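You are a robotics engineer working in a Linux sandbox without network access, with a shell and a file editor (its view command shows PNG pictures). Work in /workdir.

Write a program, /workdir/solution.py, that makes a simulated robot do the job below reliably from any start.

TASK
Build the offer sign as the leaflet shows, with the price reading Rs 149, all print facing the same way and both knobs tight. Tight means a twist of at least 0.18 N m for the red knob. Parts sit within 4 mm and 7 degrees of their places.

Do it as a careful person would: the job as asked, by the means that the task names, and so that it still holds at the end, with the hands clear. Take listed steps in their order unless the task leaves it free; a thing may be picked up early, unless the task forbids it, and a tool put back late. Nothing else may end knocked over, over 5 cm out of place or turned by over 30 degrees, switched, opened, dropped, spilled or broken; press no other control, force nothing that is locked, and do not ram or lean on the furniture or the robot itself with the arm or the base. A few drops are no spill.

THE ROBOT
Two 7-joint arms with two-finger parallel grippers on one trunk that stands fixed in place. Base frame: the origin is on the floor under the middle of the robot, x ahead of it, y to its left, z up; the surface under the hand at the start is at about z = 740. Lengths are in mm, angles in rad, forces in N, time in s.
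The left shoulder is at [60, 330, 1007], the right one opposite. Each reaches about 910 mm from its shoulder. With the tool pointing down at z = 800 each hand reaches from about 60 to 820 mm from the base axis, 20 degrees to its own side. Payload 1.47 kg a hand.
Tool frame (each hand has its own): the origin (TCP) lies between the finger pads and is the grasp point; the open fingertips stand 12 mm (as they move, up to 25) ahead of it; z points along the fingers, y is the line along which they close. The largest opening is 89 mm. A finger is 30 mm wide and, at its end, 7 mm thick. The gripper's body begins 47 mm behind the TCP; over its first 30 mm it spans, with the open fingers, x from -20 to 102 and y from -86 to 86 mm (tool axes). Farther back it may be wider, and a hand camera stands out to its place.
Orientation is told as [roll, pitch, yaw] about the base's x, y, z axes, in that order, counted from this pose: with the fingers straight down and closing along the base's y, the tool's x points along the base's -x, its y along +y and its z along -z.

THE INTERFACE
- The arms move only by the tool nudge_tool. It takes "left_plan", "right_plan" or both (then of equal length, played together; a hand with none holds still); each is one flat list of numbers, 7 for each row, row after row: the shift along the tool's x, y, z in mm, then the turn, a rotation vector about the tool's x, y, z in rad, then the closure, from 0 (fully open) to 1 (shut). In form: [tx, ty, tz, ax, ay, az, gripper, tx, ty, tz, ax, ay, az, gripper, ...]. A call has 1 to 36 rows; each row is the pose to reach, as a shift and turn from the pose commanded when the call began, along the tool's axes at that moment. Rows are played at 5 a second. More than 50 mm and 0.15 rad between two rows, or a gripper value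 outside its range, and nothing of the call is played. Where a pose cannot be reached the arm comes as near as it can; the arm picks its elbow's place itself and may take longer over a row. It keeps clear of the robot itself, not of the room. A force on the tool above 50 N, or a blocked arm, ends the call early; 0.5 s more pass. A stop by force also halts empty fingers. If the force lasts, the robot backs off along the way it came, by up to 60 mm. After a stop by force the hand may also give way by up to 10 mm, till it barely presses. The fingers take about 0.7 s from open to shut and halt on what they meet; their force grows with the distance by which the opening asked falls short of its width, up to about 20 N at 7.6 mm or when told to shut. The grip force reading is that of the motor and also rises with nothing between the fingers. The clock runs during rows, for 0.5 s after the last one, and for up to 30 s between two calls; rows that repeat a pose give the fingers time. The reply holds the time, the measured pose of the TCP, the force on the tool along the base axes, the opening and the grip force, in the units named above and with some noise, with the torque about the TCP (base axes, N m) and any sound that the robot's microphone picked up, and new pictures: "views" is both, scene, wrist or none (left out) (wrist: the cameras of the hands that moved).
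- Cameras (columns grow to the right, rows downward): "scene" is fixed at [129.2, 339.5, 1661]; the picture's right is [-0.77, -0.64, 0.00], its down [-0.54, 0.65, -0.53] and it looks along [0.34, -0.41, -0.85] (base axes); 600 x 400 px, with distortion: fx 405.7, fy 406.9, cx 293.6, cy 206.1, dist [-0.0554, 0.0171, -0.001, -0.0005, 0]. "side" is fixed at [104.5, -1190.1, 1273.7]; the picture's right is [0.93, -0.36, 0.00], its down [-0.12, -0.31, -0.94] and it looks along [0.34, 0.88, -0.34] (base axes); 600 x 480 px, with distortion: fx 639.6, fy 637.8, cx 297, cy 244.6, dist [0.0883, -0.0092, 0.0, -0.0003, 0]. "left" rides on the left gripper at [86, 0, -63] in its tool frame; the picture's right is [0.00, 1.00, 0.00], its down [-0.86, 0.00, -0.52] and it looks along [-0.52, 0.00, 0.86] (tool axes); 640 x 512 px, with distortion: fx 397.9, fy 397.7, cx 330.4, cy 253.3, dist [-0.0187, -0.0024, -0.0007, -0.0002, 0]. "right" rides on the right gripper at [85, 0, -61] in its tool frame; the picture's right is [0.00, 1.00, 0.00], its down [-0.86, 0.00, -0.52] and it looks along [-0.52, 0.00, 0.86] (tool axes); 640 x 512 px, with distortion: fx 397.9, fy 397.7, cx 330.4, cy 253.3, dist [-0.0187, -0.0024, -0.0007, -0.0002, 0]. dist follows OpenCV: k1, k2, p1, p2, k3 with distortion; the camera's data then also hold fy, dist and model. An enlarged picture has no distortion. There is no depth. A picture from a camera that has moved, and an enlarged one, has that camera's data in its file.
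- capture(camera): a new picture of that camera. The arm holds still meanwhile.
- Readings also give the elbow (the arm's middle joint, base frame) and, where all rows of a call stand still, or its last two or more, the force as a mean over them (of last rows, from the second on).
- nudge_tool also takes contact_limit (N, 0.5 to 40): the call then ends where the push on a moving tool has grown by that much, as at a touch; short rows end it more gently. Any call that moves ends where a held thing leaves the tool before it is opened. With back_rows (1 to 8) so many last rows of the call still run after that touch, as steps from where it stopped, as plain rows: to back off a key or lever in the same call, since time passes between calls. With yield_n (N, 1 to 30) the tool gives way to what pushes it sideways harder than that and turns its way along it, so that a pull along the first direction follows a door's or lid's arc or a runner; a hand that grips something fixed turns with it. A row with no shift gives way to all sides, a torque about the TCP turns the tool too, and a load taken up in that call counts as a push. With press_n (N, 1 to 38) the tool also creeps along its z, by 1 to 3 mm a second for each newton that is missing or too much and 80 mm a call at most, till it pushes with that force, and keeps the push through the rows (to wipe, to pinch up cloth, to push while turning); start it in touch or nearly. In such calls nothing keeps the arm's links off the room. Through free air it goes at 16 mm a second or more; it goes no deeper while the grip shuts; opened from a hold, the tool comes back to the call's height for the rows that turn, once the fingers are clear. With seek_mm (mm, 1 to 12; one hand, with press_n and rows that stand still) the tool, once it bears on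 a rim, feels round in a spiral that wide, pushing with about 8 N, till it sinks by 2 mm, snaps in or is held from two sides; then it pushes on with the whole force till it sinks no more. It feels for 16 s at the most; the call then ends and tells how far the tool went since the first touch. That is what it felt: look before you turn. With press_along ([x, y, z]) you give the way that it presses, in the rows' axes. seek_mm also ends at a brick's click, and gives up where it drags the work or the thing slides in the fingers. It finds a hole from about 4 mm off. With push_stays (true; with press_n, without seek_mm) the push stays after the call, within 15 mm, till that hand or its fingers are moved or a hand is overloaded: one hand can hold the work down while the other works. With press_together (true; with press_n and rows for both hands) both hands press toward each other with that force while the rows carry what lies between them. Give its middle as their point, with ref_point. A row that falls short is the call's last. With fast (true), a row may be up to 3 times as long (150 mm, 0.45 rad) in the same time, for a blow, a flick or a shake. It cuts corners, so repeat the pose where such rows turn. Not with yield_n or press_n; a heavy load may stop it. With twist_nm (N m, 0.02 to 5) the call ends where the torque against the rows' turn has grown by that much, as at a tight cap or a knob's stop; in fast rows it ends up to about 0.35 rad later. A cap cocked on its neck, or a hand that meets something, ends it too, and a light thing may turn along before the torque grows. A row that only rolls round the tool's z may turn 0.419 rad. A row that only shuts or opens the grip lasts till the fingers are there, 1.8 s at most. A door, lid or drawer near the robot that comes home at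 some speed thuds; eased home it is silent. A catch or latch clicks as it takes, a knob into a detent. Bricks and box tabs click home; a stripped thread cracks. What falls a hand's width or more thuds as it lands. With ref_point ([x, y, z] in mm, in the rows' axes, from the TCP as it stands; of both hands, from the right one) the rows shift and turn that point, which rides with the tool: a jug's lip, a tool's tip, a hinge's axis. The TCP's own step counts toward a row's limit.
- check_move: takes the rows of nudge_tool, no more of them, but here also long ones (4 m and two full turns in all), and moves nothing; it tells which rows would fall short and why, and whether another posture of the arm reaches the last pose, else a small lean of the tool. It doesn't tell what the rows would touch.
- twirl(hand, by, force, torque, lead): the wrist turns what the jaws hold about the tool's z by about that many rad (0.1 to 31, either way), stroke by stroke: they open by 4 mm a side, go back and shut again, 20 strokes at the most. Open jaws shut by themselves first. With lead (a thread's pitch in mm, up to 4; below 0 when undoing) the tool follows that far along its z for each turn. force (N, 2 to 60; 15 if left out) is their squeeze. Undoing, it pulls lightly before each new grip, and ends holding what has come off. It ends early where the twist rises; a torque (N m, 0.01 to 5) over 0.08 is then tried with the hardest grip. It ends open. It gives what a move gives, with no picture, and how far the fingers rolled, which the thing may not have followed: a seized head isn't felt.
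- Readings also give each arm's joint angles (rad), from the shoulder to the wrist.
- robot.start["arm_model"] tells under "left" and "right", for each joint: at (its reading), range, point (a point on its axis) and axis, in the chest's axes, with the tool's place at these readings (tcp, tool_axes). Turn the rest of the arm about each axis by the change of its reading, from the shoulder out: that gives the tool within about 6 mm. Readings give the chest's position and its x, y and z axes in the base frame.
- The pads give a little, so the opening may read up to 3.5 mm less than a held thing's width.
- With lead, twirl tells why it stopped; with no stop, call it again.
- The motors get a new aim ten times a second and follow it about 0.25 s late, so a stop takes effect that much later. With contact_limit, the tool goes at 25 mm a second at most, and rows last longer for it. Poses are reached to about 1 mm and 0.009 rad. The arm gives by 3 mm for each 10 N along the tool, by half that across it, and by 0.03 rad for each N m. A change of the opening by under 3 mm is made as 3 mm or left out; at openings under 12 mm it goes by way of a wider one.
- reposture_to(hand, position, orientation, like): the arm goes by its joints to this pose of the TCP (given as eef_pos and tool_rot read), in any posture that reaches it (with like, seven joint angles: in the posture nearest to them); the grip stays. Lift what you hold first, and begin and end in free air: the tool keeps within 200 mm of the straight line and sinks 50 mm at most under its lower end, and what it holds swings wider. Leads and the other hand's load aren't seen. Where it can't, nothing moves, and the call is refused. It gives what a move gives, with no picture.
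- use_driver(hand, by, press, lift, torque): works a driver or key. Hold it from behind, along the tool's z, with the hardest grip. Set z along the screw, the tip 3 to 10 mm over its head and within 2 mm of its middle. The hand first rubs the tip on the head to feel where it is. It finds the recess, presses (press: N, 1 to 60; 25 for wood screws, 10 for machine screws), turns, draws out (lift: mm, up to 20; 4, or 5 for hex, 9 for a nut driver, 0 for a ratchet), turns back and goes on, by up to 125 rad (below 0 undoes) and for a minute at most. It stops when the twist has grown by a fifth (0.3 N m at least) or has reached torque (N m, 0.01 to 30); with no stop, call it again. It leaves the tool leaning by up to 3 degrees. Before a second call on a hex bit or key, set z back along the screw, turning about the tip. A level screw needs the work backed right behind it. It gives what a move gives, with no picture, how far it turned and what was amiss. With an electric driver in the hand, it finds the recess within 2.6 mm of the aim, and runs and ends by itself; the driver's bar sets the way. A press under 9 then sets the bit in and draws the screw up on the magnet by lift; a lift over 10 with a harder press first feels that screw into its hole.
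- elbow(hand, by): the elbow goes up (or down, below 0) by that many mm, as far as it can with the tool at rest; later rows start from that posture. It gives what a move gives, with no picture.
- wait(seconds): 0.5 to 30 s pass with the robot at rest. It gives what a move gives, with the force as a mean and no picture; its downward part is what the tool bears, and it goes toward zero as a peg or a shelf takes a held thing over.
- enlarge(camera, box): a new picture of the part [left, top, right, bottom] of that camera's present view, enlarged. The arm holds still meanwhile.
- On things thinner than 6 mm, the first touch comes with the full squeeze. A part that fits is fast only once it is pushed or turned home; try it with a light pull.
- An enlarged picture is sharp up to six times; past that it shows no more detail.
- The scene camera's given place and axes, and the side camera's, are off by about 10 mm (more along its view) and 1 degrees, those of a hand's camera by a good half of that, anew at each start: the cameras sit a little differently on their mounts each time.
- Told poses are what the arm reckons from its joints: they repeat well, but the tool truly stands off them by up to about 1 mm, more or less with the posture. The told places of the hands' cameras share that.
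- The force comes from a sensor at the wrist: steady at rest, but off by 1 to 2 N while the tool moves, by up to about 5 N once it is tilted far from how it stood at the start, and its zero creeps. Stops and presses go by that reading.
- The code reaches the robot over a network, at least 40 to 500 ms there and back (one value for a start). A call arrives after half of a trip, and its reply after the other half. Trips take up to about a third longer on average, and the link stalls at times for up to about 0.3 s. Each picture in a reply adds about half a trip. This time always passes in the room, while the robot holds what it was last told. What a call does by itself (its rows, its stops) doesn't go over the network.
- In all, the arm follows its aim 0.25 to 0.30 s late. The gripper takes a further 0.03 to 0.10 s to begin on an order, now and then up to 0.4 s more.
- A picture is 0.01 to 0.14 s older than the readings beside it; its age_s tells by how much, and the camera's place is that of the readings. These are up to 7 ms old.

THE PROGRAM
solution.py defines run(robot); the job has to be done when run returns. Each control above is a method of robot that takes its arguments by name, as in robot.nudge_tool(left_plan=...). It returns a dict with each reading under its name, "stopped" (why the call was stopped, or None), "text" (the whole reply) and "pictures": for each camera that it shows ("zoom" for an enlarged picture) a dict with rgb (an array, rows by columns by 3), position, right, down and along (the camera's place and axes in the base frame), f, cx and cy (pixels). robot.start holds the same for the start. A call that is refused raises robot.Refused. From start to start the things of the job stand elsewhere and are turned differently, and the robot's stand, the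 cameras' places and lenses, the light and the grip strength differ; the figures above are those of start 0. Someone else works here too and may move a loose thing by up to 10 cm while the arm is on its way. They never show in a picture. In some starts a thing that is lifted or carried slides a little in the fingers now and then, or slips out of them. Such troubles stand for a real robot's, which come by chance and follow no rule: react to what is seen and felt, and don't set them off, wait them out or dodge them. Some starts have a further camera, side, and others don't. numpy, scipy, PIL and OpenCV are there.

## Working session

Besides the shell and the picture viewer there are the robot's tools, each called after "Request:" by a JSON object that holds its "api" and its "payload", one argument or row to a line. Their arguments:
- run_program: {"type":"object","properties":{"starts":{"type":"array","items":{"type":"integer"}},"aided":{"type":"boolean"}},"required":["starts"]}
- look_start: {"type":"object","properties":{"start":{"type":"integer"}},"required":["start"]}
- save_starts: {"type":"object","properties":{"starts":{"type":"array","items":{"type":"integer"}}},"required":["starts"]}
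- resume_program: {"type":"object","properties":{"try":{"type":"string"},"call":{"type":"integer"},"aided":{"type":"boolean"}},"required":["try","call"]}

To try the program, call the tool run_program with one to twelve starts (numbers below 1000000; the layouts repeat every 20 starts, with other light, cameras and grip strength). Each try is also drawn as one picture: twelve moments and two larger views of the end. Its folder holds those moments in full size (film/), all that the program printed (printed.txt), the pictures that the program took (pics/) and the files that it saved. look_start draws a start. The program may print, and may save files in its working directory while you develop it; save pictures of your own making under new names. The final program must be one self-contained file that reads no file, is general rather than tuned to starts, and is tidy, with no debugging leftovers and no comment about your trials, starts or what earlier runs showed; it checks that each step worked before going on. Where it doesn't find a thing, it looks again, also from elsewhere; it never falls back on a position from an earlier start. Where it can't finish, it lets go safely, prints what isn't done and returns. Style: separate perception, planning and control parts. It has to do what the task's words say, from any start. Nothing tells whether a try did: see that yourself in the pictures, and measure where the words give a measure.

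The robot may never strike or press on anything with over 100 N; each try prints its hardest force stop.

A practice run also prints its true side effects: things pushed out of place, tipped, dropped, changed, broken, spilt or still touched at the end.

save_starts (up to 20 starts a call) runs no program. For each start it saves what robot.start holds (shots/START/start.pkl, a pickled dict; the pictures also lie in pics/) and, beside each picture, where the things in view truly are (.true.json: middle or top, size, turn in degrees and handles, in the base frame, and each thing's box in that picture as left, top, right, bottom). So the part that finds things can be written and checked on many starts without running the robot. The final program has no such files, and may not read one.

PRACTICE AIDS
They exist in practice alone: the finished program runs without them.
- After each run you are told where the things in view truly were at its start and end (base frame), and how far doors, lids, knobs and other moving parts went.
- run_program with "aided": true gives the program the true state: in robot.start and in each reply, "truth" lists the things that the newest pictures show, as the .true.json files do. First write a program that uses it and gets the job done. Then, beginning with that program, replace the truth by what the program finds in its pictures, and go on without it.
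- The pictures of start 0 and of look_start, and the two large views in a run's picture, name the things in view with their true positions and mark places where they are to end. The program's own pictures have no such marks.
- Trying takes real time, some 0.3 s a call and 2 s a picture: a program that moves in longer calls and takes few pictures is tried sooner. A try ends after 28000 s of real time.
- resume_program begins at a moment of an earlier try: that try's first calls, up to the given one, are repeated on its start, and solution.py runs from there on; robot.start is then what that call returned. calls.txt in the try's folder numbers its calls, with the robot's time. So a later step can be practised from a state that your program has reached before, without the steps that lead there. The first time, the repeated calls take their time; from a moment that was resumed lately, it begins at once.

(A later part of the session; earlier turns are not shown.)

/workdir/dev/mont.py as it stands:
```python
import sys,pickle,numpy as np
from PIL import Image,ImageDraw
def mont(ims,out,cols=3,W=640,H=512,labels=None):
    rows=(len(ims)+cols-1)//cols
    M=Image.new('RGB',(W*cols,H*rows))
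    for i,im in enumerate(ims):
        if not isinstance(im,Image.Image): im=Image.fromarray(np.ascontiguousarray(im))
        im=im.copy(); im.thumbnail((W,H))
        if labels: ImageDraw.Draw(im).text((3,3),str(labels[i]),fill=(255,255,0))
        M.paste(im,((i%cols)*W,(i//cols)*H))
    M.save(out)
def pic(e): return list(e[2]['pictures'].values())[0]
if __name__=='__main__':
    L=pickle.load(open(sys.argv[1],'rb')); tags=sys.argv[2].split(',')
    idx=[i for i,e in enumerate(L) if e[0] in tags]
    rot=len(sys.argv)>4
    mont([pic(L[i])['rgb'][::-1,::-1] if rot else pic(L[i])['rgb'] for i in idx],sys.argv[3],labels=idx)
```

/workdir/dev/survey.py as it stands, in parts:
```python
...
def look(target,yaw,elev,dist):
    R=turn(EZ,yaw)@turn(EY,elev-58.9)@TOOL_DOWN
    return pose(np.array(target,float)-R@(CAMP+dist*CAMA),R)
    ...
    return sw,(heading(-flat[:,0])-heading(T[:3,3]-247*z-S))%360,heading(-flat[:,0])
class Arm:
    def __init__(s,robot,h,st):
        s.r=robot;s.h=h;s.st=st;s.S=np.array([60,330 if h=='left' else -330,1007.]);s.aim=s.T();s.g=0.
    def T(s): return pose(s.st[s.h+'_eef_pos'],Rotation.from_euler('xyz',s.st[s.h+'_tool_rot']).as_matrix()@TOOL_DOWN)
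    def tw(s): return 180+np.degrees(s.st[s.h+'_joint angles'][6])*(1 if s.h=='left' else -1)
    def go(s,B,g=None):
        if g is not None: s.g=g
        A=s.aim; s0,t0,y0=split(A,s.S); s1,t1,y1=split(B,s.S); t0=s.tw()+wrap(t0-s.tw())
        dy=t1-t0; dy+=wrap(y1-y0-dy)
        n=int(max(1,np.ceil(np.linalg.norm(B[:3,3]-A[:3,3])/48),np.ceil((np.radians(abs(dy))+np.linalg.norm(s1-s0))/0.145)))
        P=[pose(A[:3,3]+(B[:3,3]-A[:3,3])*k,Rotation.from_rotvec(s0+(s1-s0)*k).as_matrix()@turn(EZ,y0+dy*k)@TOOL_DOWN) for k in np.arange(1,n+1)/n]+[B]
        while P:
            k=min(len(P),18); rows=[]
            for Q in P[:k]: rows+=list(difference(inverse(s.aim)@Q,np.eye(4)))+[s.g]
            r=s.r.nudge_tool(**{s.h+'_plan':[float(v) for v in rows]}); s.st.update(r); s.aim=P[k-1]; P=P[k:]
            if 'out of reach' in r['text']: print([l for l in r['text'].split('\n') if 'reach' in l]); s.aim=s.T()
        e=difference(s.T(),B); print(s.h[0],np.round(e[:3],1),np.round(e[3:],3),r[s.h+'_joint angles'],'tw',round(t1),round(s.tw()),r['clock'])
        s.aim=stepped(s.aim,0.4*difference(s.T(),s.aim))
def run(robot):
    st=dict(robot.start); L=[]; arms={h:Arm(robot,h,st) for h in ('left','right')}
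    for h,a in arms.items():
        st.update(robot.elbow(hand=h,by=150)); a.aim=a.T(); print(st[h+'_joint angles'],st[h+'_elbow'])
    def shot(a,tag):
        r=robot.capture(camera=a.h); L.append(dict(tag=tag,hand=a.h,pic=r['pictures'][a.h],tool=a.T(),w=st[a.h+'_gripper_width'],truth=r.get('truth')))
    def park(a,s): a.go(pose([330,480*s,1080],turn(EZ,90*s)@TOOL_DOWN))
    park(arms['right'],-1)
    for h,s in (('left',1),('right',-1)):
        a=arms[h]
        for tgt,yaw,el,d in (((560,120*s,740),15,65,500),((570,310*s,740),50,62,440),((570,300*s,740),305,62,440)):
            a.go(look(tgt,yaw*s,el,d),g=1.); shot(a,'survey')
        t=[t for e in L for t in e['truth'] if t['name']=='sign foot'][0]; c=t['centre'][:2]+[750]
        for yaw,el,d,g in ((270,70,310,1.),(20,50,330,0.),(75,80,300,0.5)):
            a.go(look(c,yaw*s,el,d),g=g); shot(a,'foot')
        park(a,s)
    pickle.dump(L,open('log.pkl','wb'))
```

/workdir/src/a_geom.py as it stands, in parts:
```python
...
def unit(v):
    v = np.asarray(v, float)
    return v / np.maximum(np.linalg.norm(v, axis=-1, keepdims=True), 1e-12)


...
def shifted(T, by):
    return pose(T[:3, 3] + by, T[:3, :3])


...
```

Request:
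{"api": "run_program", "payload": {
  "starts": [21,22],
  "aided": true
}}

```text
start 21: the program ran to its end; ended at 76 s after 35 calls; force stops 0; side effects: none; picture: runs/018_start21/film.png
truly, at the start (base frame, mm): sign foot middle [686.0, -22.0, 757.0], turned -130.0 degrees; sign post middle [567.0, 193.0, 824.0], turned -91.0 degrees; sign post middle [637.0, 193.0, 824.0], turned -91.0 degrees; red price rail middle [659.0, 341.0, 763.0], turned 13.0 degrees; rupee price block middle [628.0, -305.0, 781.0], turned -91.0 degrees; one price block middle [704.0, -231.0, 781.0], turned -91.0 degrees; four price block middle [702.0, -375.0, 781.0], turned -91.0 degrees; nine price block middle [629.0, -230.0, 781.0], turned -91.0 degrees; black top rail middle [637.0, 263.0, 768.0], turned -1.0 degrees; offer poster middle [775.0, -304.0, 781.0], turned -91.0 degrees; red knob middle [572.0, -261.0, 754.0], turned 89.0 degrees; red knob middle [570.0, -341.0, 754.0], turned 89.0 degrees; seven price block middle [627.0, -377.0, 781.0], turned -91.0 degrees; five price block middle [703.0, -303.0, 781.0], turned -91.0 degrees; price block tray middle [668.0, -303.0, 752.0], turned -91.0 degrees
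truly, at the end (base frame, mm): sign foot middle [686.0, -22.0, 757.0], turned -130.0 degrees; sign post middle [567.0, 193.0, 824.0], turned -91.0 degrees; sign post middle [637.0, 193.0, 824.0], turned -91.0 degrees; red price rail middle [659.0, 341.0, 763.0], turned 13.0 degrees; rupee price block middle [628.0, -305.0, 781.0], turned -91.0 degrees; one price block middle [704.0, -231.0, 781.0], turned -91.0 degrees; four price block middle [702.0, -375.0, 781.0], turned -91.0 degrees; nine price block middle [629.0, -230.0, 781.0], turned -91.0 degrees; black top rail middle [637.0, 263.0, 768.0], turned -1.0 degrees; offer poster middle [775.0, -304.0, 781.0], turned -91.0 degrees; red knob middle [572.0, -261.0, 754.0], turned 89.0 degrees; red knob middle [570.0, -341.0, 754.0], turned 89.0 degrees; seven price block middle [627.0, -377.0, 781.0], turned -91.0 degrees
[-0.588, 0.138, -0.056, 1.792, 0.007, 1.213, 2.496] [135.0, 384.0, 1290.0]
[0.857, -0.246, -0.757, 2.154, -0.182, 1.175, -2.957] [65.0, -379.0, 1300.0]
r [ 0.4 -0.6  0. ] [ 0.001 -0.005 -0.004] [0.234, -0.693, -0.506, 2.227, -0.312, 1.539, -1.728] tw 299 279 5.5
l [-1.3  0.  -0.4] [-0.003  0.003 -0.002] [0.318, -0.035, 0.215, 1.623, 0.087, 1.628, -2.349] tw 46 45 16.3
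l [-0.3  0.7  0.2] [ 0.001  0.001 -0.001] [0.161, -0.096, 0.072, 1.871, 0.054, 1.395, -2.047] tw 63 63 18.4
l [-0.   0.7  0.6] [ 0.001 -0.005  0.003] [-0.213, -0.103, 0.07, 1.876, -0.042, 1.388, 2.051] tw 297 298 26.5
['left hand out of reach, approached as far as the arm can: row 10 (row 10: the arm is stretched; short by 44.0 mm and 0.07 rad)']
l [-19.5  38.1   9. ] [-0.013 -0.01   0.056] [0.442, 1.047, 0.237, 0.422, -0.365, 1.772, 2.143] tw 300 303 29.6
l [ 0.7 -0.4  1.3] [-0.005 -0.001  0.001] [0.079, 0.803, 1.014, 1.267, -0.82, 1.384, -1.724] tw 60 81 37.9
l [-0.1  0.6 -0.5] [ 0.    -0.     0.002] [0.225, 1.196, 0.899, 0.384, -0.471, 1.592, -1.279] tw 97 107 40.9
l [-0.4 -0.5 -0.7] [-0.002  0.004 -0.002] [-2.332, 1.002, 2.395, 2.183, -0.62, 1.77, -1.365] tw 61 102 44.9
r [-1.   0.3 -0.9] [-0.002  0.007  0.002] [0.773, -0.028, -0.23, 1.616, 0.073, 1.634, -2.335] tw 314 314 47.8
r [-0.5 -0.7 -0.3] [ 0.001 -0.003 -0.   ] [0.604, -0.108, -0.346, 1.878, 0.012, 1.384, -2.012] tw 297 295 49.9
r [-0.1  0.7  0.3] [ 0. -0.  0.] [0.134, -0.103, -0.255, 1.873, -0.073, 1.393, 2.077] tw 63 61 58.0
['right hand out of reach, approached as far as the arm can: row 9 (row 9: the arm is stretched; short by 16.0 mm and 0.017 rad)']
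r [ -8.3 -13.    3.2] [ 0.009 -0.002 -0.018] [0.487, 1.077, -0.112, 0.382, -0.072, 1.765, 2.009] tw 63 65 60.8
r [ 0.3  0.  -1.1] [-0.002 -0.001 -0.004] [0.19, 0.536, 0.595, 1.466, -0.466, 1.18, -1.909] tw 303 289 69.0
r [-0.3 -0.2  0.1] [-0.008 -0.    -0.004] [0.106, 0.929, 0.52, 0.819, -0.052, 1.401, -1.396] tw 267 260 72.0
r [-0.5 -0.9 -1. ] [ 0.005 -0.    -0.003] [-0.658, -0.578, 0.105, 2.239, 0.061, 1.48, -2.143] tw 299 303 75.8

start 22: the program ran to its end; ended at 67 s after 33 calls; force stops 0; side effects: none; picture: runs/018_start22/film.png
truly, at the start (base frame, mm): sign foot middle [587.0, 49.0, 757.0], turned -87.0 degrees; sign post middle [500.0, 297.0, 824.0], turned -93.0 degrees; sign post middle [570.0, 294.0, 824.0], turned -93.0 degrees; red price rail middle [462.0, 291.0, 759.0], turned -94.0 degrees; rupee price block middle [502.0, -212.0, 781.0], turned -93.0 degrees; one price block middle [581.0, -141.0, 781.0], turned -93.0 degrees; four price block middle [596.0, -313.0, 779.0], turned 177.0 degrees; nine price block middle [506.0, -137.0, 781.0], turned -93.0 degrees; black top rail middle [689.0, 245.0, 764.0], turned -88.0 degrees; offer poster middle [651.0, -217.0, 781.0], turned -93.0 degrees; red knob middle [448.0, -166.0, 754.0], turned 87.0 degrees; red knob middle [443.0, -246.0, 754.0], turned 87.0 degrees; seven price block middle [498.0, -284.0, 781.0], turned -93.0 degrees; five price block middle [577.0, -213.0, 781.0], turned -93.0 degrees; price block tray middle [542.0, -211.0, 752.0], turned -93.0 degrees; sign frame tray middle [574.0, 369.0, 754.0], turned -93.0 degrees
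truly, at the end (base frame, mm): sign foot middle [587.0, 49.0, 757.0], turned -87.0 degrees; sign post middle [500.0, 297.0, 824.0], turned -93.0 degrees; sign post middle [570.0, 294.0, 824.0], turned -93.0 degrees; red price rail middle [462.0, 291.0, 759.0], turned -94.0 degrees; rupee price block middle [502.0, -212.0, 781.0], turned -93.0 degrees; one price block middle [581.0, -141.0, 781.0], turned -93.0 degrees; four price block middle [596.0, -313.0, 779.0], turned 177.0 degrees; nine price block middle [506.0, -137.0, 781.0], turned -93.0 degrees; black top rail middle [689.0, 245.0, 764.0], turned -88.0 degrees; offer poster middle [651.0, -217.0, 781.0], turned -93.0 degrees; red knob middle [448.0, -166.0, 754.0], turned 87.0 degrees; red knob middle [443.0, -246.0, 754.0], turned 87.0 degrees; seven price block middle [498.0, -284.0, 781.0], turned -93.0 degrees; sign frame tray middle [574.0, 369.0, 754.0], turned -93.0 degrees
[0.682, -0.237, -0.246, 2.194, -0.061, 1.18, -2.676] [53.2, 352.0, 1303.8]
[0.908, -0.33, -0.579, 2.194, -0.188, 1.234, -2.724] [49.9, -390.0, 1298.0]
r [-0.7 -0.3  0.2] [ 0.002 -0.005 -0.003] [0.255, -0.705, -0.518, 2.227, -0.325, 1.548, -1.714] tw 299 278 5.7
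l [0.4 0.  0. ] [ 0.001 -0.001 -0.004] [0.712, -0.03, -0.169, 1.616, 0.07, 1.628, -2.339] tw 46 46 7.4
l [ 0.1 -0.  -0. ] [-0.002  0.     0.003] [0.543, -0.101, -0.291, 1.873, 0.023, 1.389, -2.016] tw 63 64 9.5
l [-0.4  0.3 -0. ] [-0.001  0.004  0.   ] [0.089, -0.099, -0.215, 1.871, -0.07, 1.398, 2.072] tw 297 299 17.7
l [-0.2 -0.5 -0.7] [ 0.003  0.002 -0.002] [0.503, 0.469, 0.007, 1.414, -0.178, 1.361, 2.124] tw 299 302 20.4
l [0.3 0.5 0.1] [-0.003 -0.001  0.003] [0.166, 0.164, 0.572, 1.929, -0.264, 1.014, -1.929] tw 61 69 28.7
l [ 0.3 -0.1 -0.4] [ 0.003  0.001 -0.001] [-0.009, 0.438, 0.447, 1.588, 0.201, 1.114, -1.524] tw 94 93 31.9
l [-0.5  0.  -0.4] [-0.     0.002  0.003] [-0.492, -0.576, -0.012, 2.239, -0.007, 1.48, -2.068] tw 61 62 35.3
r [-0.1  0.5 -0.4] [-0.001  0.004  0.004] [0.796, -0.03, -0.251, 1.616, 0.072, 1.63, -2.337] tw 314 314 38.4
r [-0.6 -0.6 -0.4] [0.004 0.001 0.002] [0.625, -0.106, -0.368, 1.874, 0.016, 1.389, -2.016] tw 297 296 40.5
r [-0.2  0.1  0.7] [-0.001 -0.002 -0.007] [0.143, -0.105, -0.265, 1.873, -0.077, 1.395, 2.084] tw 63 61 48.6
r [-1.4 -0.6 -1.4] [-0.003  0.002  0.002] [0.653, 0.707, -0.021, 1.035, -0.143, 1.518, 2.222] tw 53 53 51.8
r [ 0.2  0.7 -0.2] [-0.001 -0.002  0.002] [0.25, 0.476, 0.744, 1.588, -0.504, 1.189, -1.676] tw 291 276 60.0
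r [ 0.2 -1.  -0.1] [-0.002 -0.001 -0.002] [0.028, 0.644, 0.674, 1.382, -0.04, 1.112, -1.244] tw 257 251 63.2
r [-0.6 -0.4 -0.5] [0.002 0.002 0.002] [-0.67, -0.579, 0.115, 2.239, 0.065, 1.482, -2.15] tw 299 303 67.1
```

```bash
cd /workdir; cat > dev/m3.py <<'E'
import sys,pickle,numpy as np
sys.path.insert(0,'/workdir/dev')
from mont import *
L=pickle.load(open(sys.argv[1]+'/log.pkl','rb'))
mont([e['pic']['rgb'][::-1,::-1] for e in L],'/tmp/m.png',cols=3,W=440,H=352,labels=list(range(len(L))))
E
python3 dev/m3.py runs/018_start22
```

```text
(no output)
```

View /tmp/m.png

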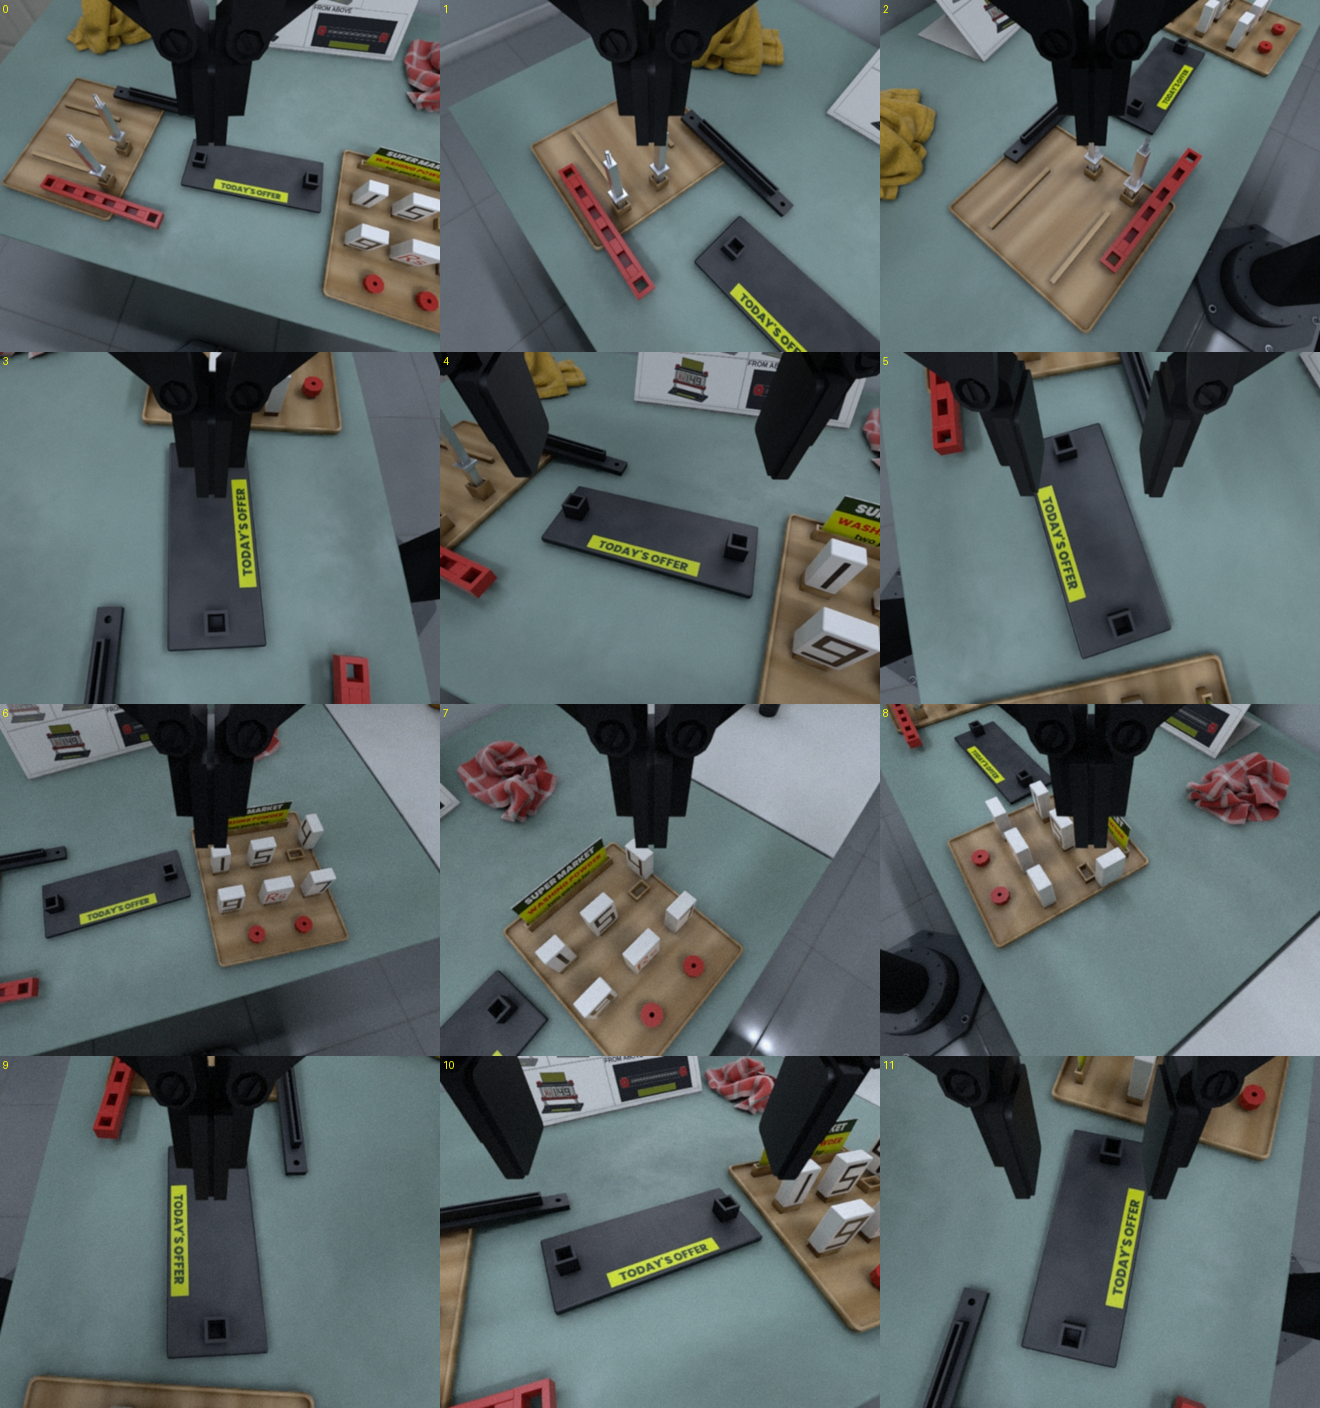

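```bash
cd /workdir; python3 - <<'E'
s=open('dev/survey.py').read()
s=s.replace("; print(s.h[0],np.round(e[:3],1),np.round(e[3:],3),r[s.h+'_joint angles'],'tw',round(t1),round(s.tw()),r['clock'])","; s.st.setdefault('J',[]).append((s.h,e,r[s.h+'_joint angles'],t1))")
s=s.replace("; print(st[h+'_joint angles'],st[h+'_elbow'])","")
s=s.replace("((560,120*s,740),15,65,500),((570,310*s,740),50,62,440),((570,300*s,740),305,62,440)","((600,140*s,740),15,62,500),((590,320*s,740),50,62,440),((590,300*s,740),305,62,440)")
s=s.replace("a.go(look(tgt,yaw*s,el,d),g=1.)","a.go(look(tgt,yaw*s,el,d),g=0.)")
s=s.replace("""((270,70,310,1.),(20,50,330,0.),(75,80,300,0.5)):
            a.go(look(c,yaw*s,el,d),g=g); shot(a,'foot')""","""((275,70,310,0.),(20,50,330,0.),(75,75,300,0.)):
            T=look(c,yaw*s,el,d)
            while stretch(T,a.S)>625: T=shifted(T,5*unit((a.S-T[:3,3])*[1,1,0]))
            a.go(T,g=g); shot(a,'foot')""")
s=s.replace("class Arm:","""def stretch(T,S):
    z=T[:3,2]; v=T[:3,3]-246.7*z-S; return np.linalg.norm(v-76*unit(v-z*(v@z)))
class Arm:""")
s=s.replace("pickle.dump(L,open('log.pkl','wb'))","pickle.dump(L,open('log.pkl','wb')); pickle.dump(st['J'],open('J.pkl','wb'))")
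open('dev/survey.py','w').write(s)
E
cp dev/survey.py solution.py
```

```text
(no output)
```

Request:
{"api": "run_program", "payload": {
  "starts": [25,26,27,28,30,31,32,33,34,35,37,39],
  "aided": true
}}

```text
start 25: the program ran to its end; ended at 68 s after 33 calls; force stops 0; side effects: none; picture: runs/019_start25/film.png
truly, at the start (base frame, mm): sign foot middle [416.0, -34.0, 757.0], turned 86.0 degrees; sign post middle [363.0, 196.0, 824.0], turned -103.0 degrees; sign post middle [431.0, 181.0, 824.0], turned -103.0 degrees; red price rail middle [508.0, 295.0, 763.0], turned 168.0 degrees; rupee price block middle [451.0, -309.0, 781.0], turned -96.0 degrees; one price block middle [534.0, -243.0, 781.0], turned -96.0 degrees; four price block middle [495.0, -484.0, 750.0], turned 158.0 degrees; nine price block middle [459.0, -235.0, 781.0], turned -96.0 degrees; black top rail middle [447.0, 249.0, 768.0], turned -13.0 degrees; offer poster middle [599.0, -323.0, 781.0], turned -96.0 degrees; red knob middle [399.0, -260.0, 754.0], turned 84.0 degrees; red knob middle [390.0, -339.0, 754.0], turned 84.0 degrees; five price block middle [526.0, -315.0, 781.0], turned -96.0 degrees; seven price block middle [443.0, -381.0, 781.0], turned -96.0 degrees; price block tray middle [491.0, -311.0, 752.0], turned -96.0 degrees; sign frame tray middle [448.0, 254.0, 754.0], turned -103.0 degrees
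truly, at the end (base frame, mm): sign foot middle [416.0, -34.0, 757.0], turned 86.0 degrees; sign post middle [363.0, 196.0, 824.0], turned -103.0 degrees; sign post middle [431.0, 181.0, 824.0], turned -103.0 degrees; red price rail middle [508.0, 295.0, 763.0], turned 168.0 degrees; rupee price block middle [451.0, -309.0, 781.0], turned -96.0 degrees; one price block middle [534.0, -243.0, 781.0], turned -96.0 degrees; four price block middle [495.0, -484.0, 750.0], turned 158.0 degrees; nine price block middle [459.0, -235.0, 781.0], turned -96.0 degrees; black top rail middle [447.0, 249.0, 768.0], turned -13.0 degrees; offer poster middle [599.0, -323.0, 781.0], turned -96.0 degrees; red knob middle [399.0, -260.0, 754.0], turned 84.0 degrees; red knob middle [390.0, -339.0, 754.0], turned 84.0 degrees; seven price block middle [443.0, -381.0, 781.0], turned -96.0 degrees; five price block middle [526.0, -315.0, 781.0], turned -96.0 degrees; price block tray middle [491.0, -311.0, 752.0], turned -96.0 degrees; sign frame tray middle [448.0, 254.0, 754.0], turned -103.0 degrees

start 26: the program ran to its end; ended at 66 s after 33 calls; force stops 0; side effects: none; picture: runs/019_start26/film.png
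truly, at the start (base frame, mm): sign foot middle [674.0, -15.0, 757.0], turned 175.0 degrees; sign post middle [605.0, 220.0, 824.0], turned -92.0 degrees; sign post middle [675.0, 217.0, 824.0], turned -92.0 degrees; red price rail middle [660.0, 383.0, 762.0], turned -171.0 degrees; rupee price block middle [614.0, -256.0, 781.0], turned -96.0 degrees; one price block middle [696.0, -188.0, 781.0], turned -96.0 degrees; four price block middle [746.0, -425.0, 750.0], turned 141.0 degrees; nine price block middle [622.0, -181.0, 781.0], turned -96.0 degrees; black top rail middle [523.0, 189.0, 758.0], turned 104.0 degrees; offer poster middle [761.0, -267.0, 781.0], turned -96.0 degrees; red knob middle [562.0, -207.0, 754.0], turned 84.0 degrees; red knob middle [554.0, -287.0, 754.0], turned 84.0 degrees; seven price block middle [607.0, -327.0, 781.0], turned -96.0 degrees; sign frame tray middle [678.0, 292.0, 754.0], turned -92.0 degrees; five price block middle [689.0, -260.0, 781.0], turned -96.0 degrees; price block tray middle [654.0, -257.0, 752.0], turned -96.0 degrees
truly, at the end (base frame, mm): sign foot middle [674.0, -15.0, 757.0], turned 175.0 degrees; sign post middle [605.0, 220.0, 824.0], turned -92.0 degrees; sign post middle [675.0, 217.0, 824.0], turned -92.0 degrees; red price rail middle [660.0, 383.0, 762.0], turned -171.0 degrees; rupee price block middle [614.0, -256.0, 781.0], turned -96.0 degrees; one price block middle [696.0, -188.0, 781.0], turned -96.0 degrees; four price block middle [746.0, -425.0, 750.0], turned 141.0 degrees; nine price block middle [622.0, -181.0, 781.0], turned -96.0 degrees; black top rail middle [523.0, 189.0, 758.0], turned 104.0 degrees; offer poster middle [761.0, -267.0, 781.0], turned -96.0 degrees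; red knob middle [562.0, -207.0, 754.0], turned 84.0 degrees; red knob middle [554.0, -287.0, 754.0], turned 84.0 degrees; seven price block middle [607.0, -327.0, 781.0], turned -96.0 degrees

start 27: the program ran to its end; ended at 71 s after 33 calls; force stops 0; side effects: none; picture: runs/019_start27/film.png
truly, at the start (base frame, mm): sign foot middle [593.0, -29.0, 757.0], turned -13.0 degrees; sign post middle [478.0, 223.0, 824.0], turned -94.0 degrees; sign post middle [548.0, 219.0, 824.0], turned -94.0 degrees; red price rail middle [550.0, 414.0, 754.0], turned 176.0 degrees; rupee price block middle [536.0, -265.0, 781.0], turned -100.0 degrees; one price block middle [623.0, -204.0, 781.0], turned -100.0 degrees; four price block middle [598.0, -346.0, 781.0], turned -100.0 degrees; nine price block middle [549.0, -191.0, 781.0], turned -100.0 degrees; black top rail middle [553.0, 288.0, 768.0], turned -4.0 degrees; offer poster middle [682.0, -288.0, 781.0], turned -100.0 degrees; red knob middle [488.0, -213.0, 754.0], turned 80.0 degrees; red knob middle [474.0, -292.0, 754.0], turned 80.0 degrees; seven price block middle [524.0, -336.0, 781.0], turned -100.0 degrees; five price block middle [611.0, -275.0, 781.0], turned -100.0 degrees; price block tray middle [576.0, -269.0, 752.0], turned -100.0 degrees; sign frame tray middle [553.0, 293.0, 754.0], turned -94.0 degrees
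truly, at the end (base frame, mm): sign foot middle [593.0, -29.0, 757.0], turned -13.0 degrees; sign post middle [478.0, 223.0, 824.0], turned -94.0 degrees; sign post middle [548.0, 219.0, 824.0], turned -94.0 degrees; red price rail middle [550.0, 414.0, 754.0], turned 176.0 degrees; rupee price block middle [536.0, -265.0, 781.0], turned -100.0 degrees; one price block middle [623.0, -204.0, 781.0], turned -100.0 degrees; four price block middle [598.0, -346.0, 781.0], turned -100.0 degrees; nine price block middle [549.0, -191.0, 781.0], turned -100.0 degrees; black top rail middle [553.0, 288.0, 768.0], turned -4.0 degrees; offer poster middle [682.0, -288.0, 781.0], turned -100.0 degrees; red knob middle [488.0, -213.0, 754.0], turned 80.0 degrees; red knob middle [474.0, -292.0, 754.0], turned 80.0 degrees; seven price block middle [524.0, -336.0, 781.0], turned -100.0 degrees; sign frame tray middle [553.0, 293.0, 754.0], turned -94.0 degrees

start 28: the program ran to its end; ended at 68 s after 33 calls; force stops 0; side effects: none; picture: runs/019_start28/film.png
truly, at the start (base frame, mm): sign foot middle [533.0, 43.0, 757.0], turned -17.0 degrees; sign post middle [445.0, 270.0, 824.0], turned -90.0 degrees; sign post middle [515.0, 270.0, 824.0], turned -90.0 degrees; red price rail middle [451.0, 425.0, 763.0], turned -155.0 degrees; rupee price block middle [477.0, -211.0, 781.0], turned -87.0 degrees; one price block middle [549.0, -133.0, 781.0], turned -87.0 degrees; four price block middle [612.0, -335.0, 773.0], turned -18.0 degrees; nine price block middle [474.0, -137.0, 781.0], turned -87.0 degrees; black top rail middle [515.0, 340.0, 768.0], turned 0.0 degrees; offer poster middle [624.0, -202.0, 781.0], turned -87.0 degrees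; red knob middle [418.0, -171.0, 754.0], turned 93.0 degrees; red knob middle [422.0, -251.0, 754.0], turned 93.0 degrees; five price block middle [552.0, -205.0, 781.0], turned -87.0 degrees; seven price block middle [480.0, -283.0, 781.0], turned -87.0 degrees; price block tray middle [517.0, -207.0, 752.0], turned -87.0 degrees; sign frame tray middle [515.0, 345.0, 754.0], turned -90.0 degrees
truly, at the end (base frame, mm): sign foot middle [533.0, 43.0, 757.0], turned -17.0 degrees; sign post middle [445.0, 270.0, 824.0], turned -90.0 degrees; sign post middle [515.0, 270.0, 824.0], turned -90.0 degrees; red price rail middle [451.0, 425.0, 763.0], turned -155.0 degrees; rupee price block middle [477.0, -211.0, 781.0], turned -87.0 degrees; one price block middle [549.0, -133.0, 781.0], turned -87.0 degrees; four price block middle [612.0, -335.0, 773.0], turned -18.0 degrees; nine price block middle [474.0, -137.0, 781.0], turned -87.0 degrees; black top rail middle [515.0, 340.0, 768.0], turned 0.0 degrees; offer poster middle [624.0, -202.0, 781.0], turned -87.0 degrees; red knob middle [418.0, -171.0, 754.0], turned 93.0 degrees; red knob middle [422.0, -251.0, 754.0], turned 93.0 degrees; seven price block middle [480.0, -283.0, 781.0], turned -87.0 degrees; sign frame tray middle [515.0, 345.0, 754.0], turned -90.0 degrees

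start 30: the program ran to its end; ended at 71 s after 33 calls; force stops 0; side effects: none; picture: runs/019_start30/film.png
truly, at the start (base frame, mm): sign foot middle [509.0, -53.0, 757.0], turned 33.0 degrees; sign post middle [386.0, 163.0, 824.0], turned -90.0 degrees; sign post middle [456.0, 162.0, 824.0], turned -90.0 degrees; red price rail middle [443.0, 344.0, 761.0], turned -3.0 degrees; rupee price block middle [443.0, -311.0, 781.0], turned -91.0 degrees; one price block middle [520.0, -238.0, 781.0], turned -91.0 degrees; four price block middle [552.0, -473.0, 750.0], turned -163.0 degrees; nine price block middle [445.0, -236.0, 781.0], turned -91.0 degrees; black top rail middle [427.0, 258.0, 768.0], turned 179.0 degrees; offer poster middle [590.0, -311.0, 781.0], turned -91.0 degrees; red knob middle [387.0, -267.0, 754.0], turned 89.0 degrees; red knob middle [385.0, -347.0, 754.0], turned 89.0 degrees; sign frame tray middle [457.0, 237.0, 754.0], turned -90.0 degrees; five price block middle [518.0, -310.0, 781.0], turned -91.0 degrees; seven price block middle [442.0, -383.0, 781.0], turned -91.0 degrees; price block tray middle [483.0, -309.0, 752.0], turned -91.0 degrees
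truly, at the end (base frame, mm): sign foot middle [509.0, -53.0, 757.0], turned 33.0 degrees; sign post middle [386.0, 163.0, 824.0], turned -90.0 degrees; sign post middle [456.0, 162.0, 824.0], turned -90.0 degrees; red price rail middle [443.0, 344.0, 761.0], turned -3.0 degrees; rupee price block middle [443.0, -311.0, 781.0], turned -91.0 degrees; one price block middle [520.0, -238.0, 781.0], turned -91.0 degrees; four price block middle [552.0, -473.0, 750.0], turned -163.0 degrees; nine price block middle [445.0, -236.0, 781.0], turned -91.0 degrees; black top rail middle [427.0, 258.0, 768.0], turned 179.0 degrees; offer poster middle [590.0, -311.0, 781.0], turned -91.0 degrees; red knob middle [387.0, -267.0, 754.0], turned 89.0 degrees; red knob middle [385.0, -347.0, 754.0], turned 89.0 degrees; seven price block middle [442.0, -383.0, 781.0], turned -91.0 degrees; five price block middle [518.0, -310.0, 781.0], turned -91.0 degrees; price block tray middle [483.0, -309.0, 752.0], turned -91.0 degrees; sign frame tray middle [457.0, 237.0, 754.0], turned -90.0 degrees

start 31: the program ran to its end; ended at 67 s after 33 calls; force stops 0; side effects: none; picture: runs/019_start31/film.png
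truly, at the start (base frame, mm): sign foot middle [532.0, 82.0, 757.0], turned -16.0 degrees; sign post middle [426.0, 347.0, 824.0], turned -106.0 degrees; sign post middle [493.0, 328.0, 824.0], turned -106.0 degrees; red price rail middle [583.0, 475.0, 763.0], turned -178.0 degrees; rupee price block middle [491.0, -157.0, 781.0], turned -97.0 degrees; one price block middle [575.0, -92.0, 781.0], turned -97.0 degrees; four price block middle [557.0, -235.0, 781.0], turned -97.0 degrees; nine price block middle [501.0, -82.0, 781.0], turned -97.0 degrees; black top rail middle [512.0, 395.0, 768.0], turned -16.0 degrees; offer poster middle [638.0, -172.0, 781.0], turned -97.0 degrees; red knob middle [440.0, -107.0, 754.0], turned 83.0 degrees; red knob middle [430.0, -186.0, 754.0], turned 83.0 degrees; seven price block middle [482.0, -228.0, 781.0], turned -97.0 degrees; five price block middle [566.0, -163.0, 781.0], turned -97.0 degrees; price block tray middle [531.0, -159.0, 752.0], turned -97.0 degrees; sign frame tray middle [513.0, 400.0, 754.0], turned -106.0 degrees
truly, at the end (base frame, mm): sign foot middle [532.0, 82.0, 757.0], turned -16.0 degrees; sign post middle [426.0, 347.0, 824.0], turned -106.0 degrees; sign post middle [493.0, 328.0, 824.0], turned -106.0 degrees; red price rail middle [583.0, 475.0, 763.0], turned -178.0 degrees; rupee price block middle [491.0, -157.0, 781.0], turned -97.0 degrees; one price block middle [575.0, -92.0, 781.0], turned -97.0 degrees; four price block middle [557.0, -235.0, 781.0], turned -97.0 degrees; nine price block middle [501.0, -82.0, 781.0], turned -97.0 degrees; black top rail middle [512.0, 395.0, 768.0], turned -16.0 degrees; offer poster middle [638.0, -172.0, 781.0], turned -97.0 degrees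; red knob middle [440.0, -107.0, 754.0], turned 83.0 degrees; red knob middle [430.0, -186.0, 754.0], turned 83.0 degrees; sign frame tray middle [513.0, 400.0, 754.0], turned -106.0 degrees; seven price block middle [482.0, -228.0, 781.0], turned -97.0 degrees

start 32: the program ran to its end; ended at 74 s after 34 calls; force stops 0; side effects: none; picture: runs/019_start32/film.png
truly, at the start (base frame, mm): sign foot middle [576.0, -115.0, 757.0], turned 166.0 degrees; sign post middle [504.0, 113.0, 824.0], turned -89.0 degrees; sign post middle [574.0, 114.0, 824.0], turned -89.0 degrees; red price rail middle [513.0, 283.0, 762.0], turned -14.0 degrees; rupee price block middle [546.0, -389.0, 781.0], turned -103.0 degrees; one price block middle [636.0, -333.0, 781.0], turned -103.0 degrees; four price block middle [604.0, -473.0, 781.0], turned -103.0 degrees; nine price block middle [563.0, -316.0, 781.0], turned -103.0 degrees; black top rail middle [654.0, 100.0, 764.0], turned -98.0 degrees; offer poster middle [690.0, -419.0, 781.0], turned -103.0 degrees; red knob middle [501.0, -335.0, 754.0], turned 77.0 degrees; red knob middle [483.0, -412.0, 754.0], turned 77.0 degrees; seven price block middle [530.0, -459.0, 781.0], turned -103.0 degrees; five price block middle [620.0, -403.0, 781.0], turned -103.0 degrees; price block tray middle [586.0, -395.0, 752.0], turned -103.0 degrees; sign frame tray middle [572.0, 189.0, 754.0], turned -89.0 degrees
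truly, at the end (base frame, mm): sign foot middle [576.0, -115.0, 757.0], turned 166.0 degrees; sign post middle [504.0, 113.0, 824.0], turned -89.0 degrees; sign post middle [574.0, 114.0, 824.0], turned -89.0 degrees; red price rail middle [513.0, 283.0, 762.0], turned -14.0 degrees; rupee price block middle [546.0, -389.0, 781.0], turned -103.0 degrees; one price block middle [636.0, -333.0, 781.0], turned -103.0 degrees; four price block middle [604.0, -473.0, 781.0], turned -103.0 degrees; nine price block middle [563.0, -316.0, 781.0], turned -103.0 degrees; black top rail middle [654.0, 100.0, 764.0], turned -98.0 degrees; offer poster middle [690.0, -419.0, 781.0], turned -103.0 degrees; red knob middle [501.0, -335.0, 754.0], turned 77.0 degrees; red knob middle [483.0, -412.0, 754.0], turned 77.0 degrees; seven price block middle [530.0, -459.0, 781.0], turned -103.0 degrees; five price block middle [620.0, -403.0, 781.0], turned -103.0 degrees; price block tray middle [586.0, -395.0, 752.0], turned -103.0 degrees

start 33: the program ran to its end; ended at 66 s after 33 calls; force stops 0; side effects: none; picture: runs/019_start33/film.png
truly, at the start (base frame, mm): sign foot middle [494.0, -35.0, 757.0], turned -120.0 degrees; sign post middle [445.0, 178.0, 824.0], turned -95.0 degrees; sign post middle [514.0, 173.0, 824.0], turned -95.0 degrees; red price rail middle [568.0, 304.0, 763.0], turned 2.0 degrees; rupee price block middle [489.0, -303.0, 781.0], turned -91.0 degrees; one price block middle [566.0, -230.0, 781.0], turned -91.0 degrees; four price block middle [628.0, -437.0, 773.0], turned 172.0 degrees; nine price block middle [491.0, -228.0, 781.0], turned -91.0 degrees; black top rail middle [616.0, 223.0, 767.0], turned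 -177.0 degrees; offer poster middle [636.0, -303.0, 781.0], turned -91.0 degrees; red knob middle [433.0, -259.0, 754.0], turned 89.0 degrees; red knob middle [432.0, -339.0, 754.0], turned 89.0 degrees; seven price block middle [488.0, -375.0, 781.0], turned -91.0 degrees; five price block middle [564.0, -302.0, 781.0], turned -91.0 degrees; price block tray middle [529.0, -301.0, 752.0], turned -91.0 degrees; sign frame tray middle [521.0, 247.0, 754.0], turned -95.0 degrees
truly, at the end (base frame, mm): sign foot middle [494.0, -35.0, 757.0], turned -120.0 degrees; sign post middle [445.0, 178.0, 824.0], turned -95.0 degrees; sign post middle [514.0, 173.0, 824.0], turned -95.0 degrees; red price rail middle [568.0, 304.0, 763.0], turned 2.0 degrees; rupee price block middle [489.0, -303.0, 781.0], turned -91.0 degrees; one price block middle [566.0, -230.0, 781.0], turned -91.0 degrees; four price block middle [628.0, -437.0, 773.0], turned 172.0 degrees; nine price block middle [491.0, -228.0, 781.0], turned -91.0 degrees; black top rail middle [616.0, 223.0, 767.0], turned -177.0 degrees; offer poster middle [636.0, -303.0, 781.0], turned -91.0 degrees; red knob middle [433.0, -259.0, 754.0], turned 89.0 degrees; red knob middle [432.0, -339.0, 754.0], turned 89.0 degrees; seven price block middle [488.0, -375.0, 781.0], turned -91.0 degrees; five price block middle [564.0, -302.0, 781.0], turned -91.0 degrees; price block tray middle [529.0, -301.0, 752.0], turned -91.0 degrees

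start 34: the program ran to its end; ended at 64 s after 33 calls; force stops 0; side effects: none; picture: runs/019_start34/film.png
truly, at the start (base frame, mm): sign foot middle [654.0, 37.0, 757.0], turned -92.0 degrees; sign post middle [545.0, 220.0, 824.0], turned -90.0 degrees; sign post middle [615.0, 220.0, 824.0], turned -90.0 degrees; red price rail middle [609.0, 418.0, 758.0], turned 149.0 degrees; rupee price block middle [572.0, -271.0, 781.0], turned -95.0 degrees; one price block middle [654.0, -203.0, 781.0], turned -95.0 degrees; four price block middle [640.0, -347.0, 781.0], turned -95.0 degrees; nine price block middle [579.0, -196.0, 781.0], turned -95.0 degrees; black top rail middle [700.0, 291.0, 767.0], turned -165.0 degrees; offer poster middle [719.0, -282.0, 781.0], turned -95.0 degrees; red knob middle [520.0, -222.0, 754.0], turned 85.0 degrees; red knob middle [512.0, -302.0, 754.0], turned 85.0 degrees; seven price block middle [565.0, -342.0, 781.0], turned -95.0 degrees; five price block middle [647.0, -275.0, 781.0], turned -95.0 degrees; price block tray middle [612.0, -272.0, 752.0], turned -95.0 degrees; sign frame tray middle [615.0, 295.0, 754.0], turned -90.0 degrees
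truly, at the end (base frame, mm): sign foot middle [654.0, 37.0, 757.0], turned -92.0 degrees; sign post middle [545.0, 220.0, 824.0], turned -90.0 degrees; sign post middle [615.0, 220.0, 824.0], turned -90.0 degrees; red price rail middle [609.0, 418.0, 758.0], turned 149.0 degrees; rupee price block middle [572.0, -271.0, 781.0], turned -95.0 degrees; one price block middle [654.0, -203.0, 781.0], turned -95.0 degrees; four price block middle [640.0, -347.0, 781.0], turned -95.0 degrees; nine price block middle [579.0, -196.0, 781.0], turned -95.0 degrees; black top rail middle [700.0, 291.0, 767.0], turned -165.0 degrees; offer poster middle [719.0, -282.0, 781.0], turned -95.0 degrees; red knob middle [520.0, -222.0, 754.0], turned 85.0 degrees; red knob middle [512.0, -302.0, 754.0], turned 85.0 degrees; seven price block middle [565.0, -342.0, 781.0], turned -95.0 degrees

start 35: the program ran to its end; ended at 78 s after 33 calls; force stops 0; side effects: none; picture: runs/019_start35/film.png
truly, at the start (base frame, mm): sign foot middle [589.0, 67.0, 757.0], turned 3.0 degrees; sign post middle [553.0, 300.0, 824.0], turned -101.0 degrees; sign post middle [621.0, 287.0, 824.0], turned -101.0 degrees; red price rail middle [648.0, 425.0, 763.0], turned -11.0 degrees; rupee price block middle [593.0, -227.0, 781.0], turned -99.0 degrees; one price block middle [680.0, -165.0, 781.0], turned -99.0 degrees; four price block middle [696.0, -314.0, 766.0], turned -99.0 degrees; nine price block middle [606.0, -153.0, 781.0], turned -99.0 degrees; black top rail middle [635.0, 356.0, 768.0], turned -11.0 degrees; offer poster middle [741.0, -248.0, 781.0], turned -99.0 degrees; red knob middle [544.0, -175.0, 754.0], turned 81.0 degrees; red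 knob middle [531.0, -254.0, 754.0], turned 81.0 degrees; sign frame tray middle [635.0, 361.0, 754.0], turned -101.0 degrees; seven price block middle [581.0, -298.0, 781.0], turned -99.0 degrees; five price block middle [668.0, -236.0, 781.0], turned -99.0 degrees; price block tray middle [633.0, -230.0, 752.0], turned -99.0 degrees
truly, at the end (base frame, mm): sign foot middle [589.0, 67.0, 757.0], turned 3.0 degrees; sign post middle [553.0, 300.0, 824.0], turned -101.0 degrees; sign post middle [621.0, 287.0, 824.0], turned -101.0 degrees; red price rail middle [648.0, 425.0, 763.0], turned -11.0 degrees; rupee price block middle [593.0, -227.0, 781.0], turned -99.0 degrees; one price block middle [680.0, -165.0, 781.0], turned -99.0 degrees; four price block middle [696.0, -314.0, 766.0], turned -99.0 degrees; nine price block middle [606.0, -153.0, 781.0], turned -99.0 degrees; black top rail middle [635.0, 356.0, 768.0], turned -11.0 degrees; offer poster middle [741.0, -248.0, 781.0], turned -99.0 degrees; red knob middle [544.0, -175.0, 754.0], turned 81.0 degrees; red knob middle [531.0, -254.0, 754.0], turned 81.0 degrees; seven price block middle [581.0, -298.0, 781.0], turned -99.0 degrees

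start 37: the program ran to its end; ended at 64 s after 33 calls; force stops 0; side effects: none; picture: runs/019_start37/film.png
truly, at the start (base frame, mm): sign foot middle [559.0, 75.0, 757.0], turned 171.0 degrees; sign post middle [494.0, 304.0, 824.0], turned -113.0 degrees; sign post middle [558.0, 277.0, 824.0], turned -113.0 degrees; red price rail middle [613.0, 406.0, 763.0], turned -23.0 degrees; rupee price block middle [510.0, -202.0, 781.0], turned -92.0 degrees; one price block middle [588.0, -130.0, 781.0], turned -92.0 degrees; four price block middle [653.0, -367.0, 750.0], turned 25.0 degrees; nine price block middle [513.0, -127.0, 781.0], turned -92.0 degrees; black top rail middle [579.0, 352.0, 768.0], turned 162.0 degrees; offer poster middle [657.0, -205.0, 781.0], turned -92.0 degrees; red knob middle [455.0, -157.0, 754.0], turned 88.0 degrees; red knob middle [452.0, -237.0, 754.0], turned 88.0 degrees; seven price block middle [507.0, -274.0, 781.0], turned -92.0 degrees; five price block middle [585.0, -202.0, 781.0], turned -92.0 degrees; price block tray middle [550.0, -201.0, 752.0], turned -92.0 degrees; sign frame tray middle [587.0, 346.0, 754.0], turned -113.0 degrees
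truly, at the end (base frame, mm): sign foot middle [559.0, 75.0, 757.0], turned 171.0 degrees; sign post middle [494.0, 304.0, 824.0], turned -113.0 degrees; sign post middle [558.0, 277.0, 824.0], turned -113.0 degrees; red price rail middle [613.0, 406.0, 763.0], turned -23.0 degrees; rupee price block middle [510.0, -202.0, 781.0], turned -92.0 degrees; one price block middle [588.0, -130.0, 781.0], turned -92.0 degrees; four price block middle [653.0, -367.0, 750.0], turned 25.0 degrees; nine price block middle [513.0, -127.0, 781.0], turned -92.0 degrees; black top rail middle [579.0, 352.0, 768.0], turned 162.0 degrees; offer poster middle [657.0, -205.0, 781.0], turned -92.0 degrees; red knob middle [455.0, -157.0, 754.0], turned 88.0 degrees; red knob middle [452.0, -237.0, 754.0], turned 88.0 degrees; seven price block middle [507.0, -274.0, 781.0], turned -92.0 degrees; sign frame tray middle [587.0, 346.0, 754.0], turned -113.0 degrees

start 39: the program ran to its end; ended at 69 s after 33 calls; force stops 0; side effects: none; picture: runs/019_start39/film.png
truly, at the start (base frame, mm): sign foot middle [611.0, 22.0, 757.0], turned 8.0 degrees; sign post middle [474.0, 273.0, 824.0], turned -93.0 degrees; sign post middle [543.0, 269.0, 824.0], turned -93.0 degrees; red price rail middle [552.0, 409.0, 763.0], turned -3.0 degrees; rupee price block middle [505.0, -226.0, 781.0], turned -93.0 degrees; one price block middle [584.0, -155.0, 781.0], turned -93.0 degrees; four price block middle [605.0, -313.0, 780.0], turned 159.0 degrees; nine price block middle [509.0, -151.0, 781.0], turned -93.0 degrees; black top rail middle [548.0, 339.0, 768.0], turned -3.0 degrees; offer poster middle [652.0, -230.0, 781.0], turned -93.0 degrees;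 red knob middle [450.0, -180.0, 754.0], turned 87.0 degrees; red knob middle [446.0, -260.0, 754.0], turned 87.0 degrees; seven price block middle [501.0, -298.0, 781.0], turned -93.0 degrees; five price block middle [580.0, -227.0, 781.0], turned -93.0 degrees; price block tray middle [545.0, -225.0, 752.0], turned -93.0 degrees; sign frame tray middle [548.0, 344.0, 754.0], turned -93.0 degrees
truly, at the end (base frame, mm): sign foot middle [611.0, 22.0, 757.0], turned 8.0 degrees; sign post middle [474.0, 273.0, 824.0], turned -93.0 degrees; sign post middle [543.0, 269.0, 824.0], turned -93.0 degrees; red price rail middle [552.0, 409.0, 763.0], turned -3.0 degrees; rupee price block middle [505.0, -226.0, 781.0], turned -93.0 degrees; one price block middle [584.0, -155.0, 781.0], turned -93.0 degrees; four price block middle [605.0, -313.0, 780.0], turned 159.0 degrees; nine price block middle [509.0, -151.0, 781.0], turned -93.0 degrees; black top rail middle [548.0, 339.0, 768.0], turned -3.0 degrees; offer poster middle [652.0, -230.0, 781.0], turned -93.0 degrees; red knob middle [450.0, -180.0, 754.0], turned 87.0 degrees; red knob middle [446.0, -260.0, 754.0], turned 87.0 degrees; seven price block middle [501.0, -298.0, 781.0], turned -93.0 degrees; sign frame tray middle [548.0, 344.0, 754.0], turned -93.0 degrees
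```

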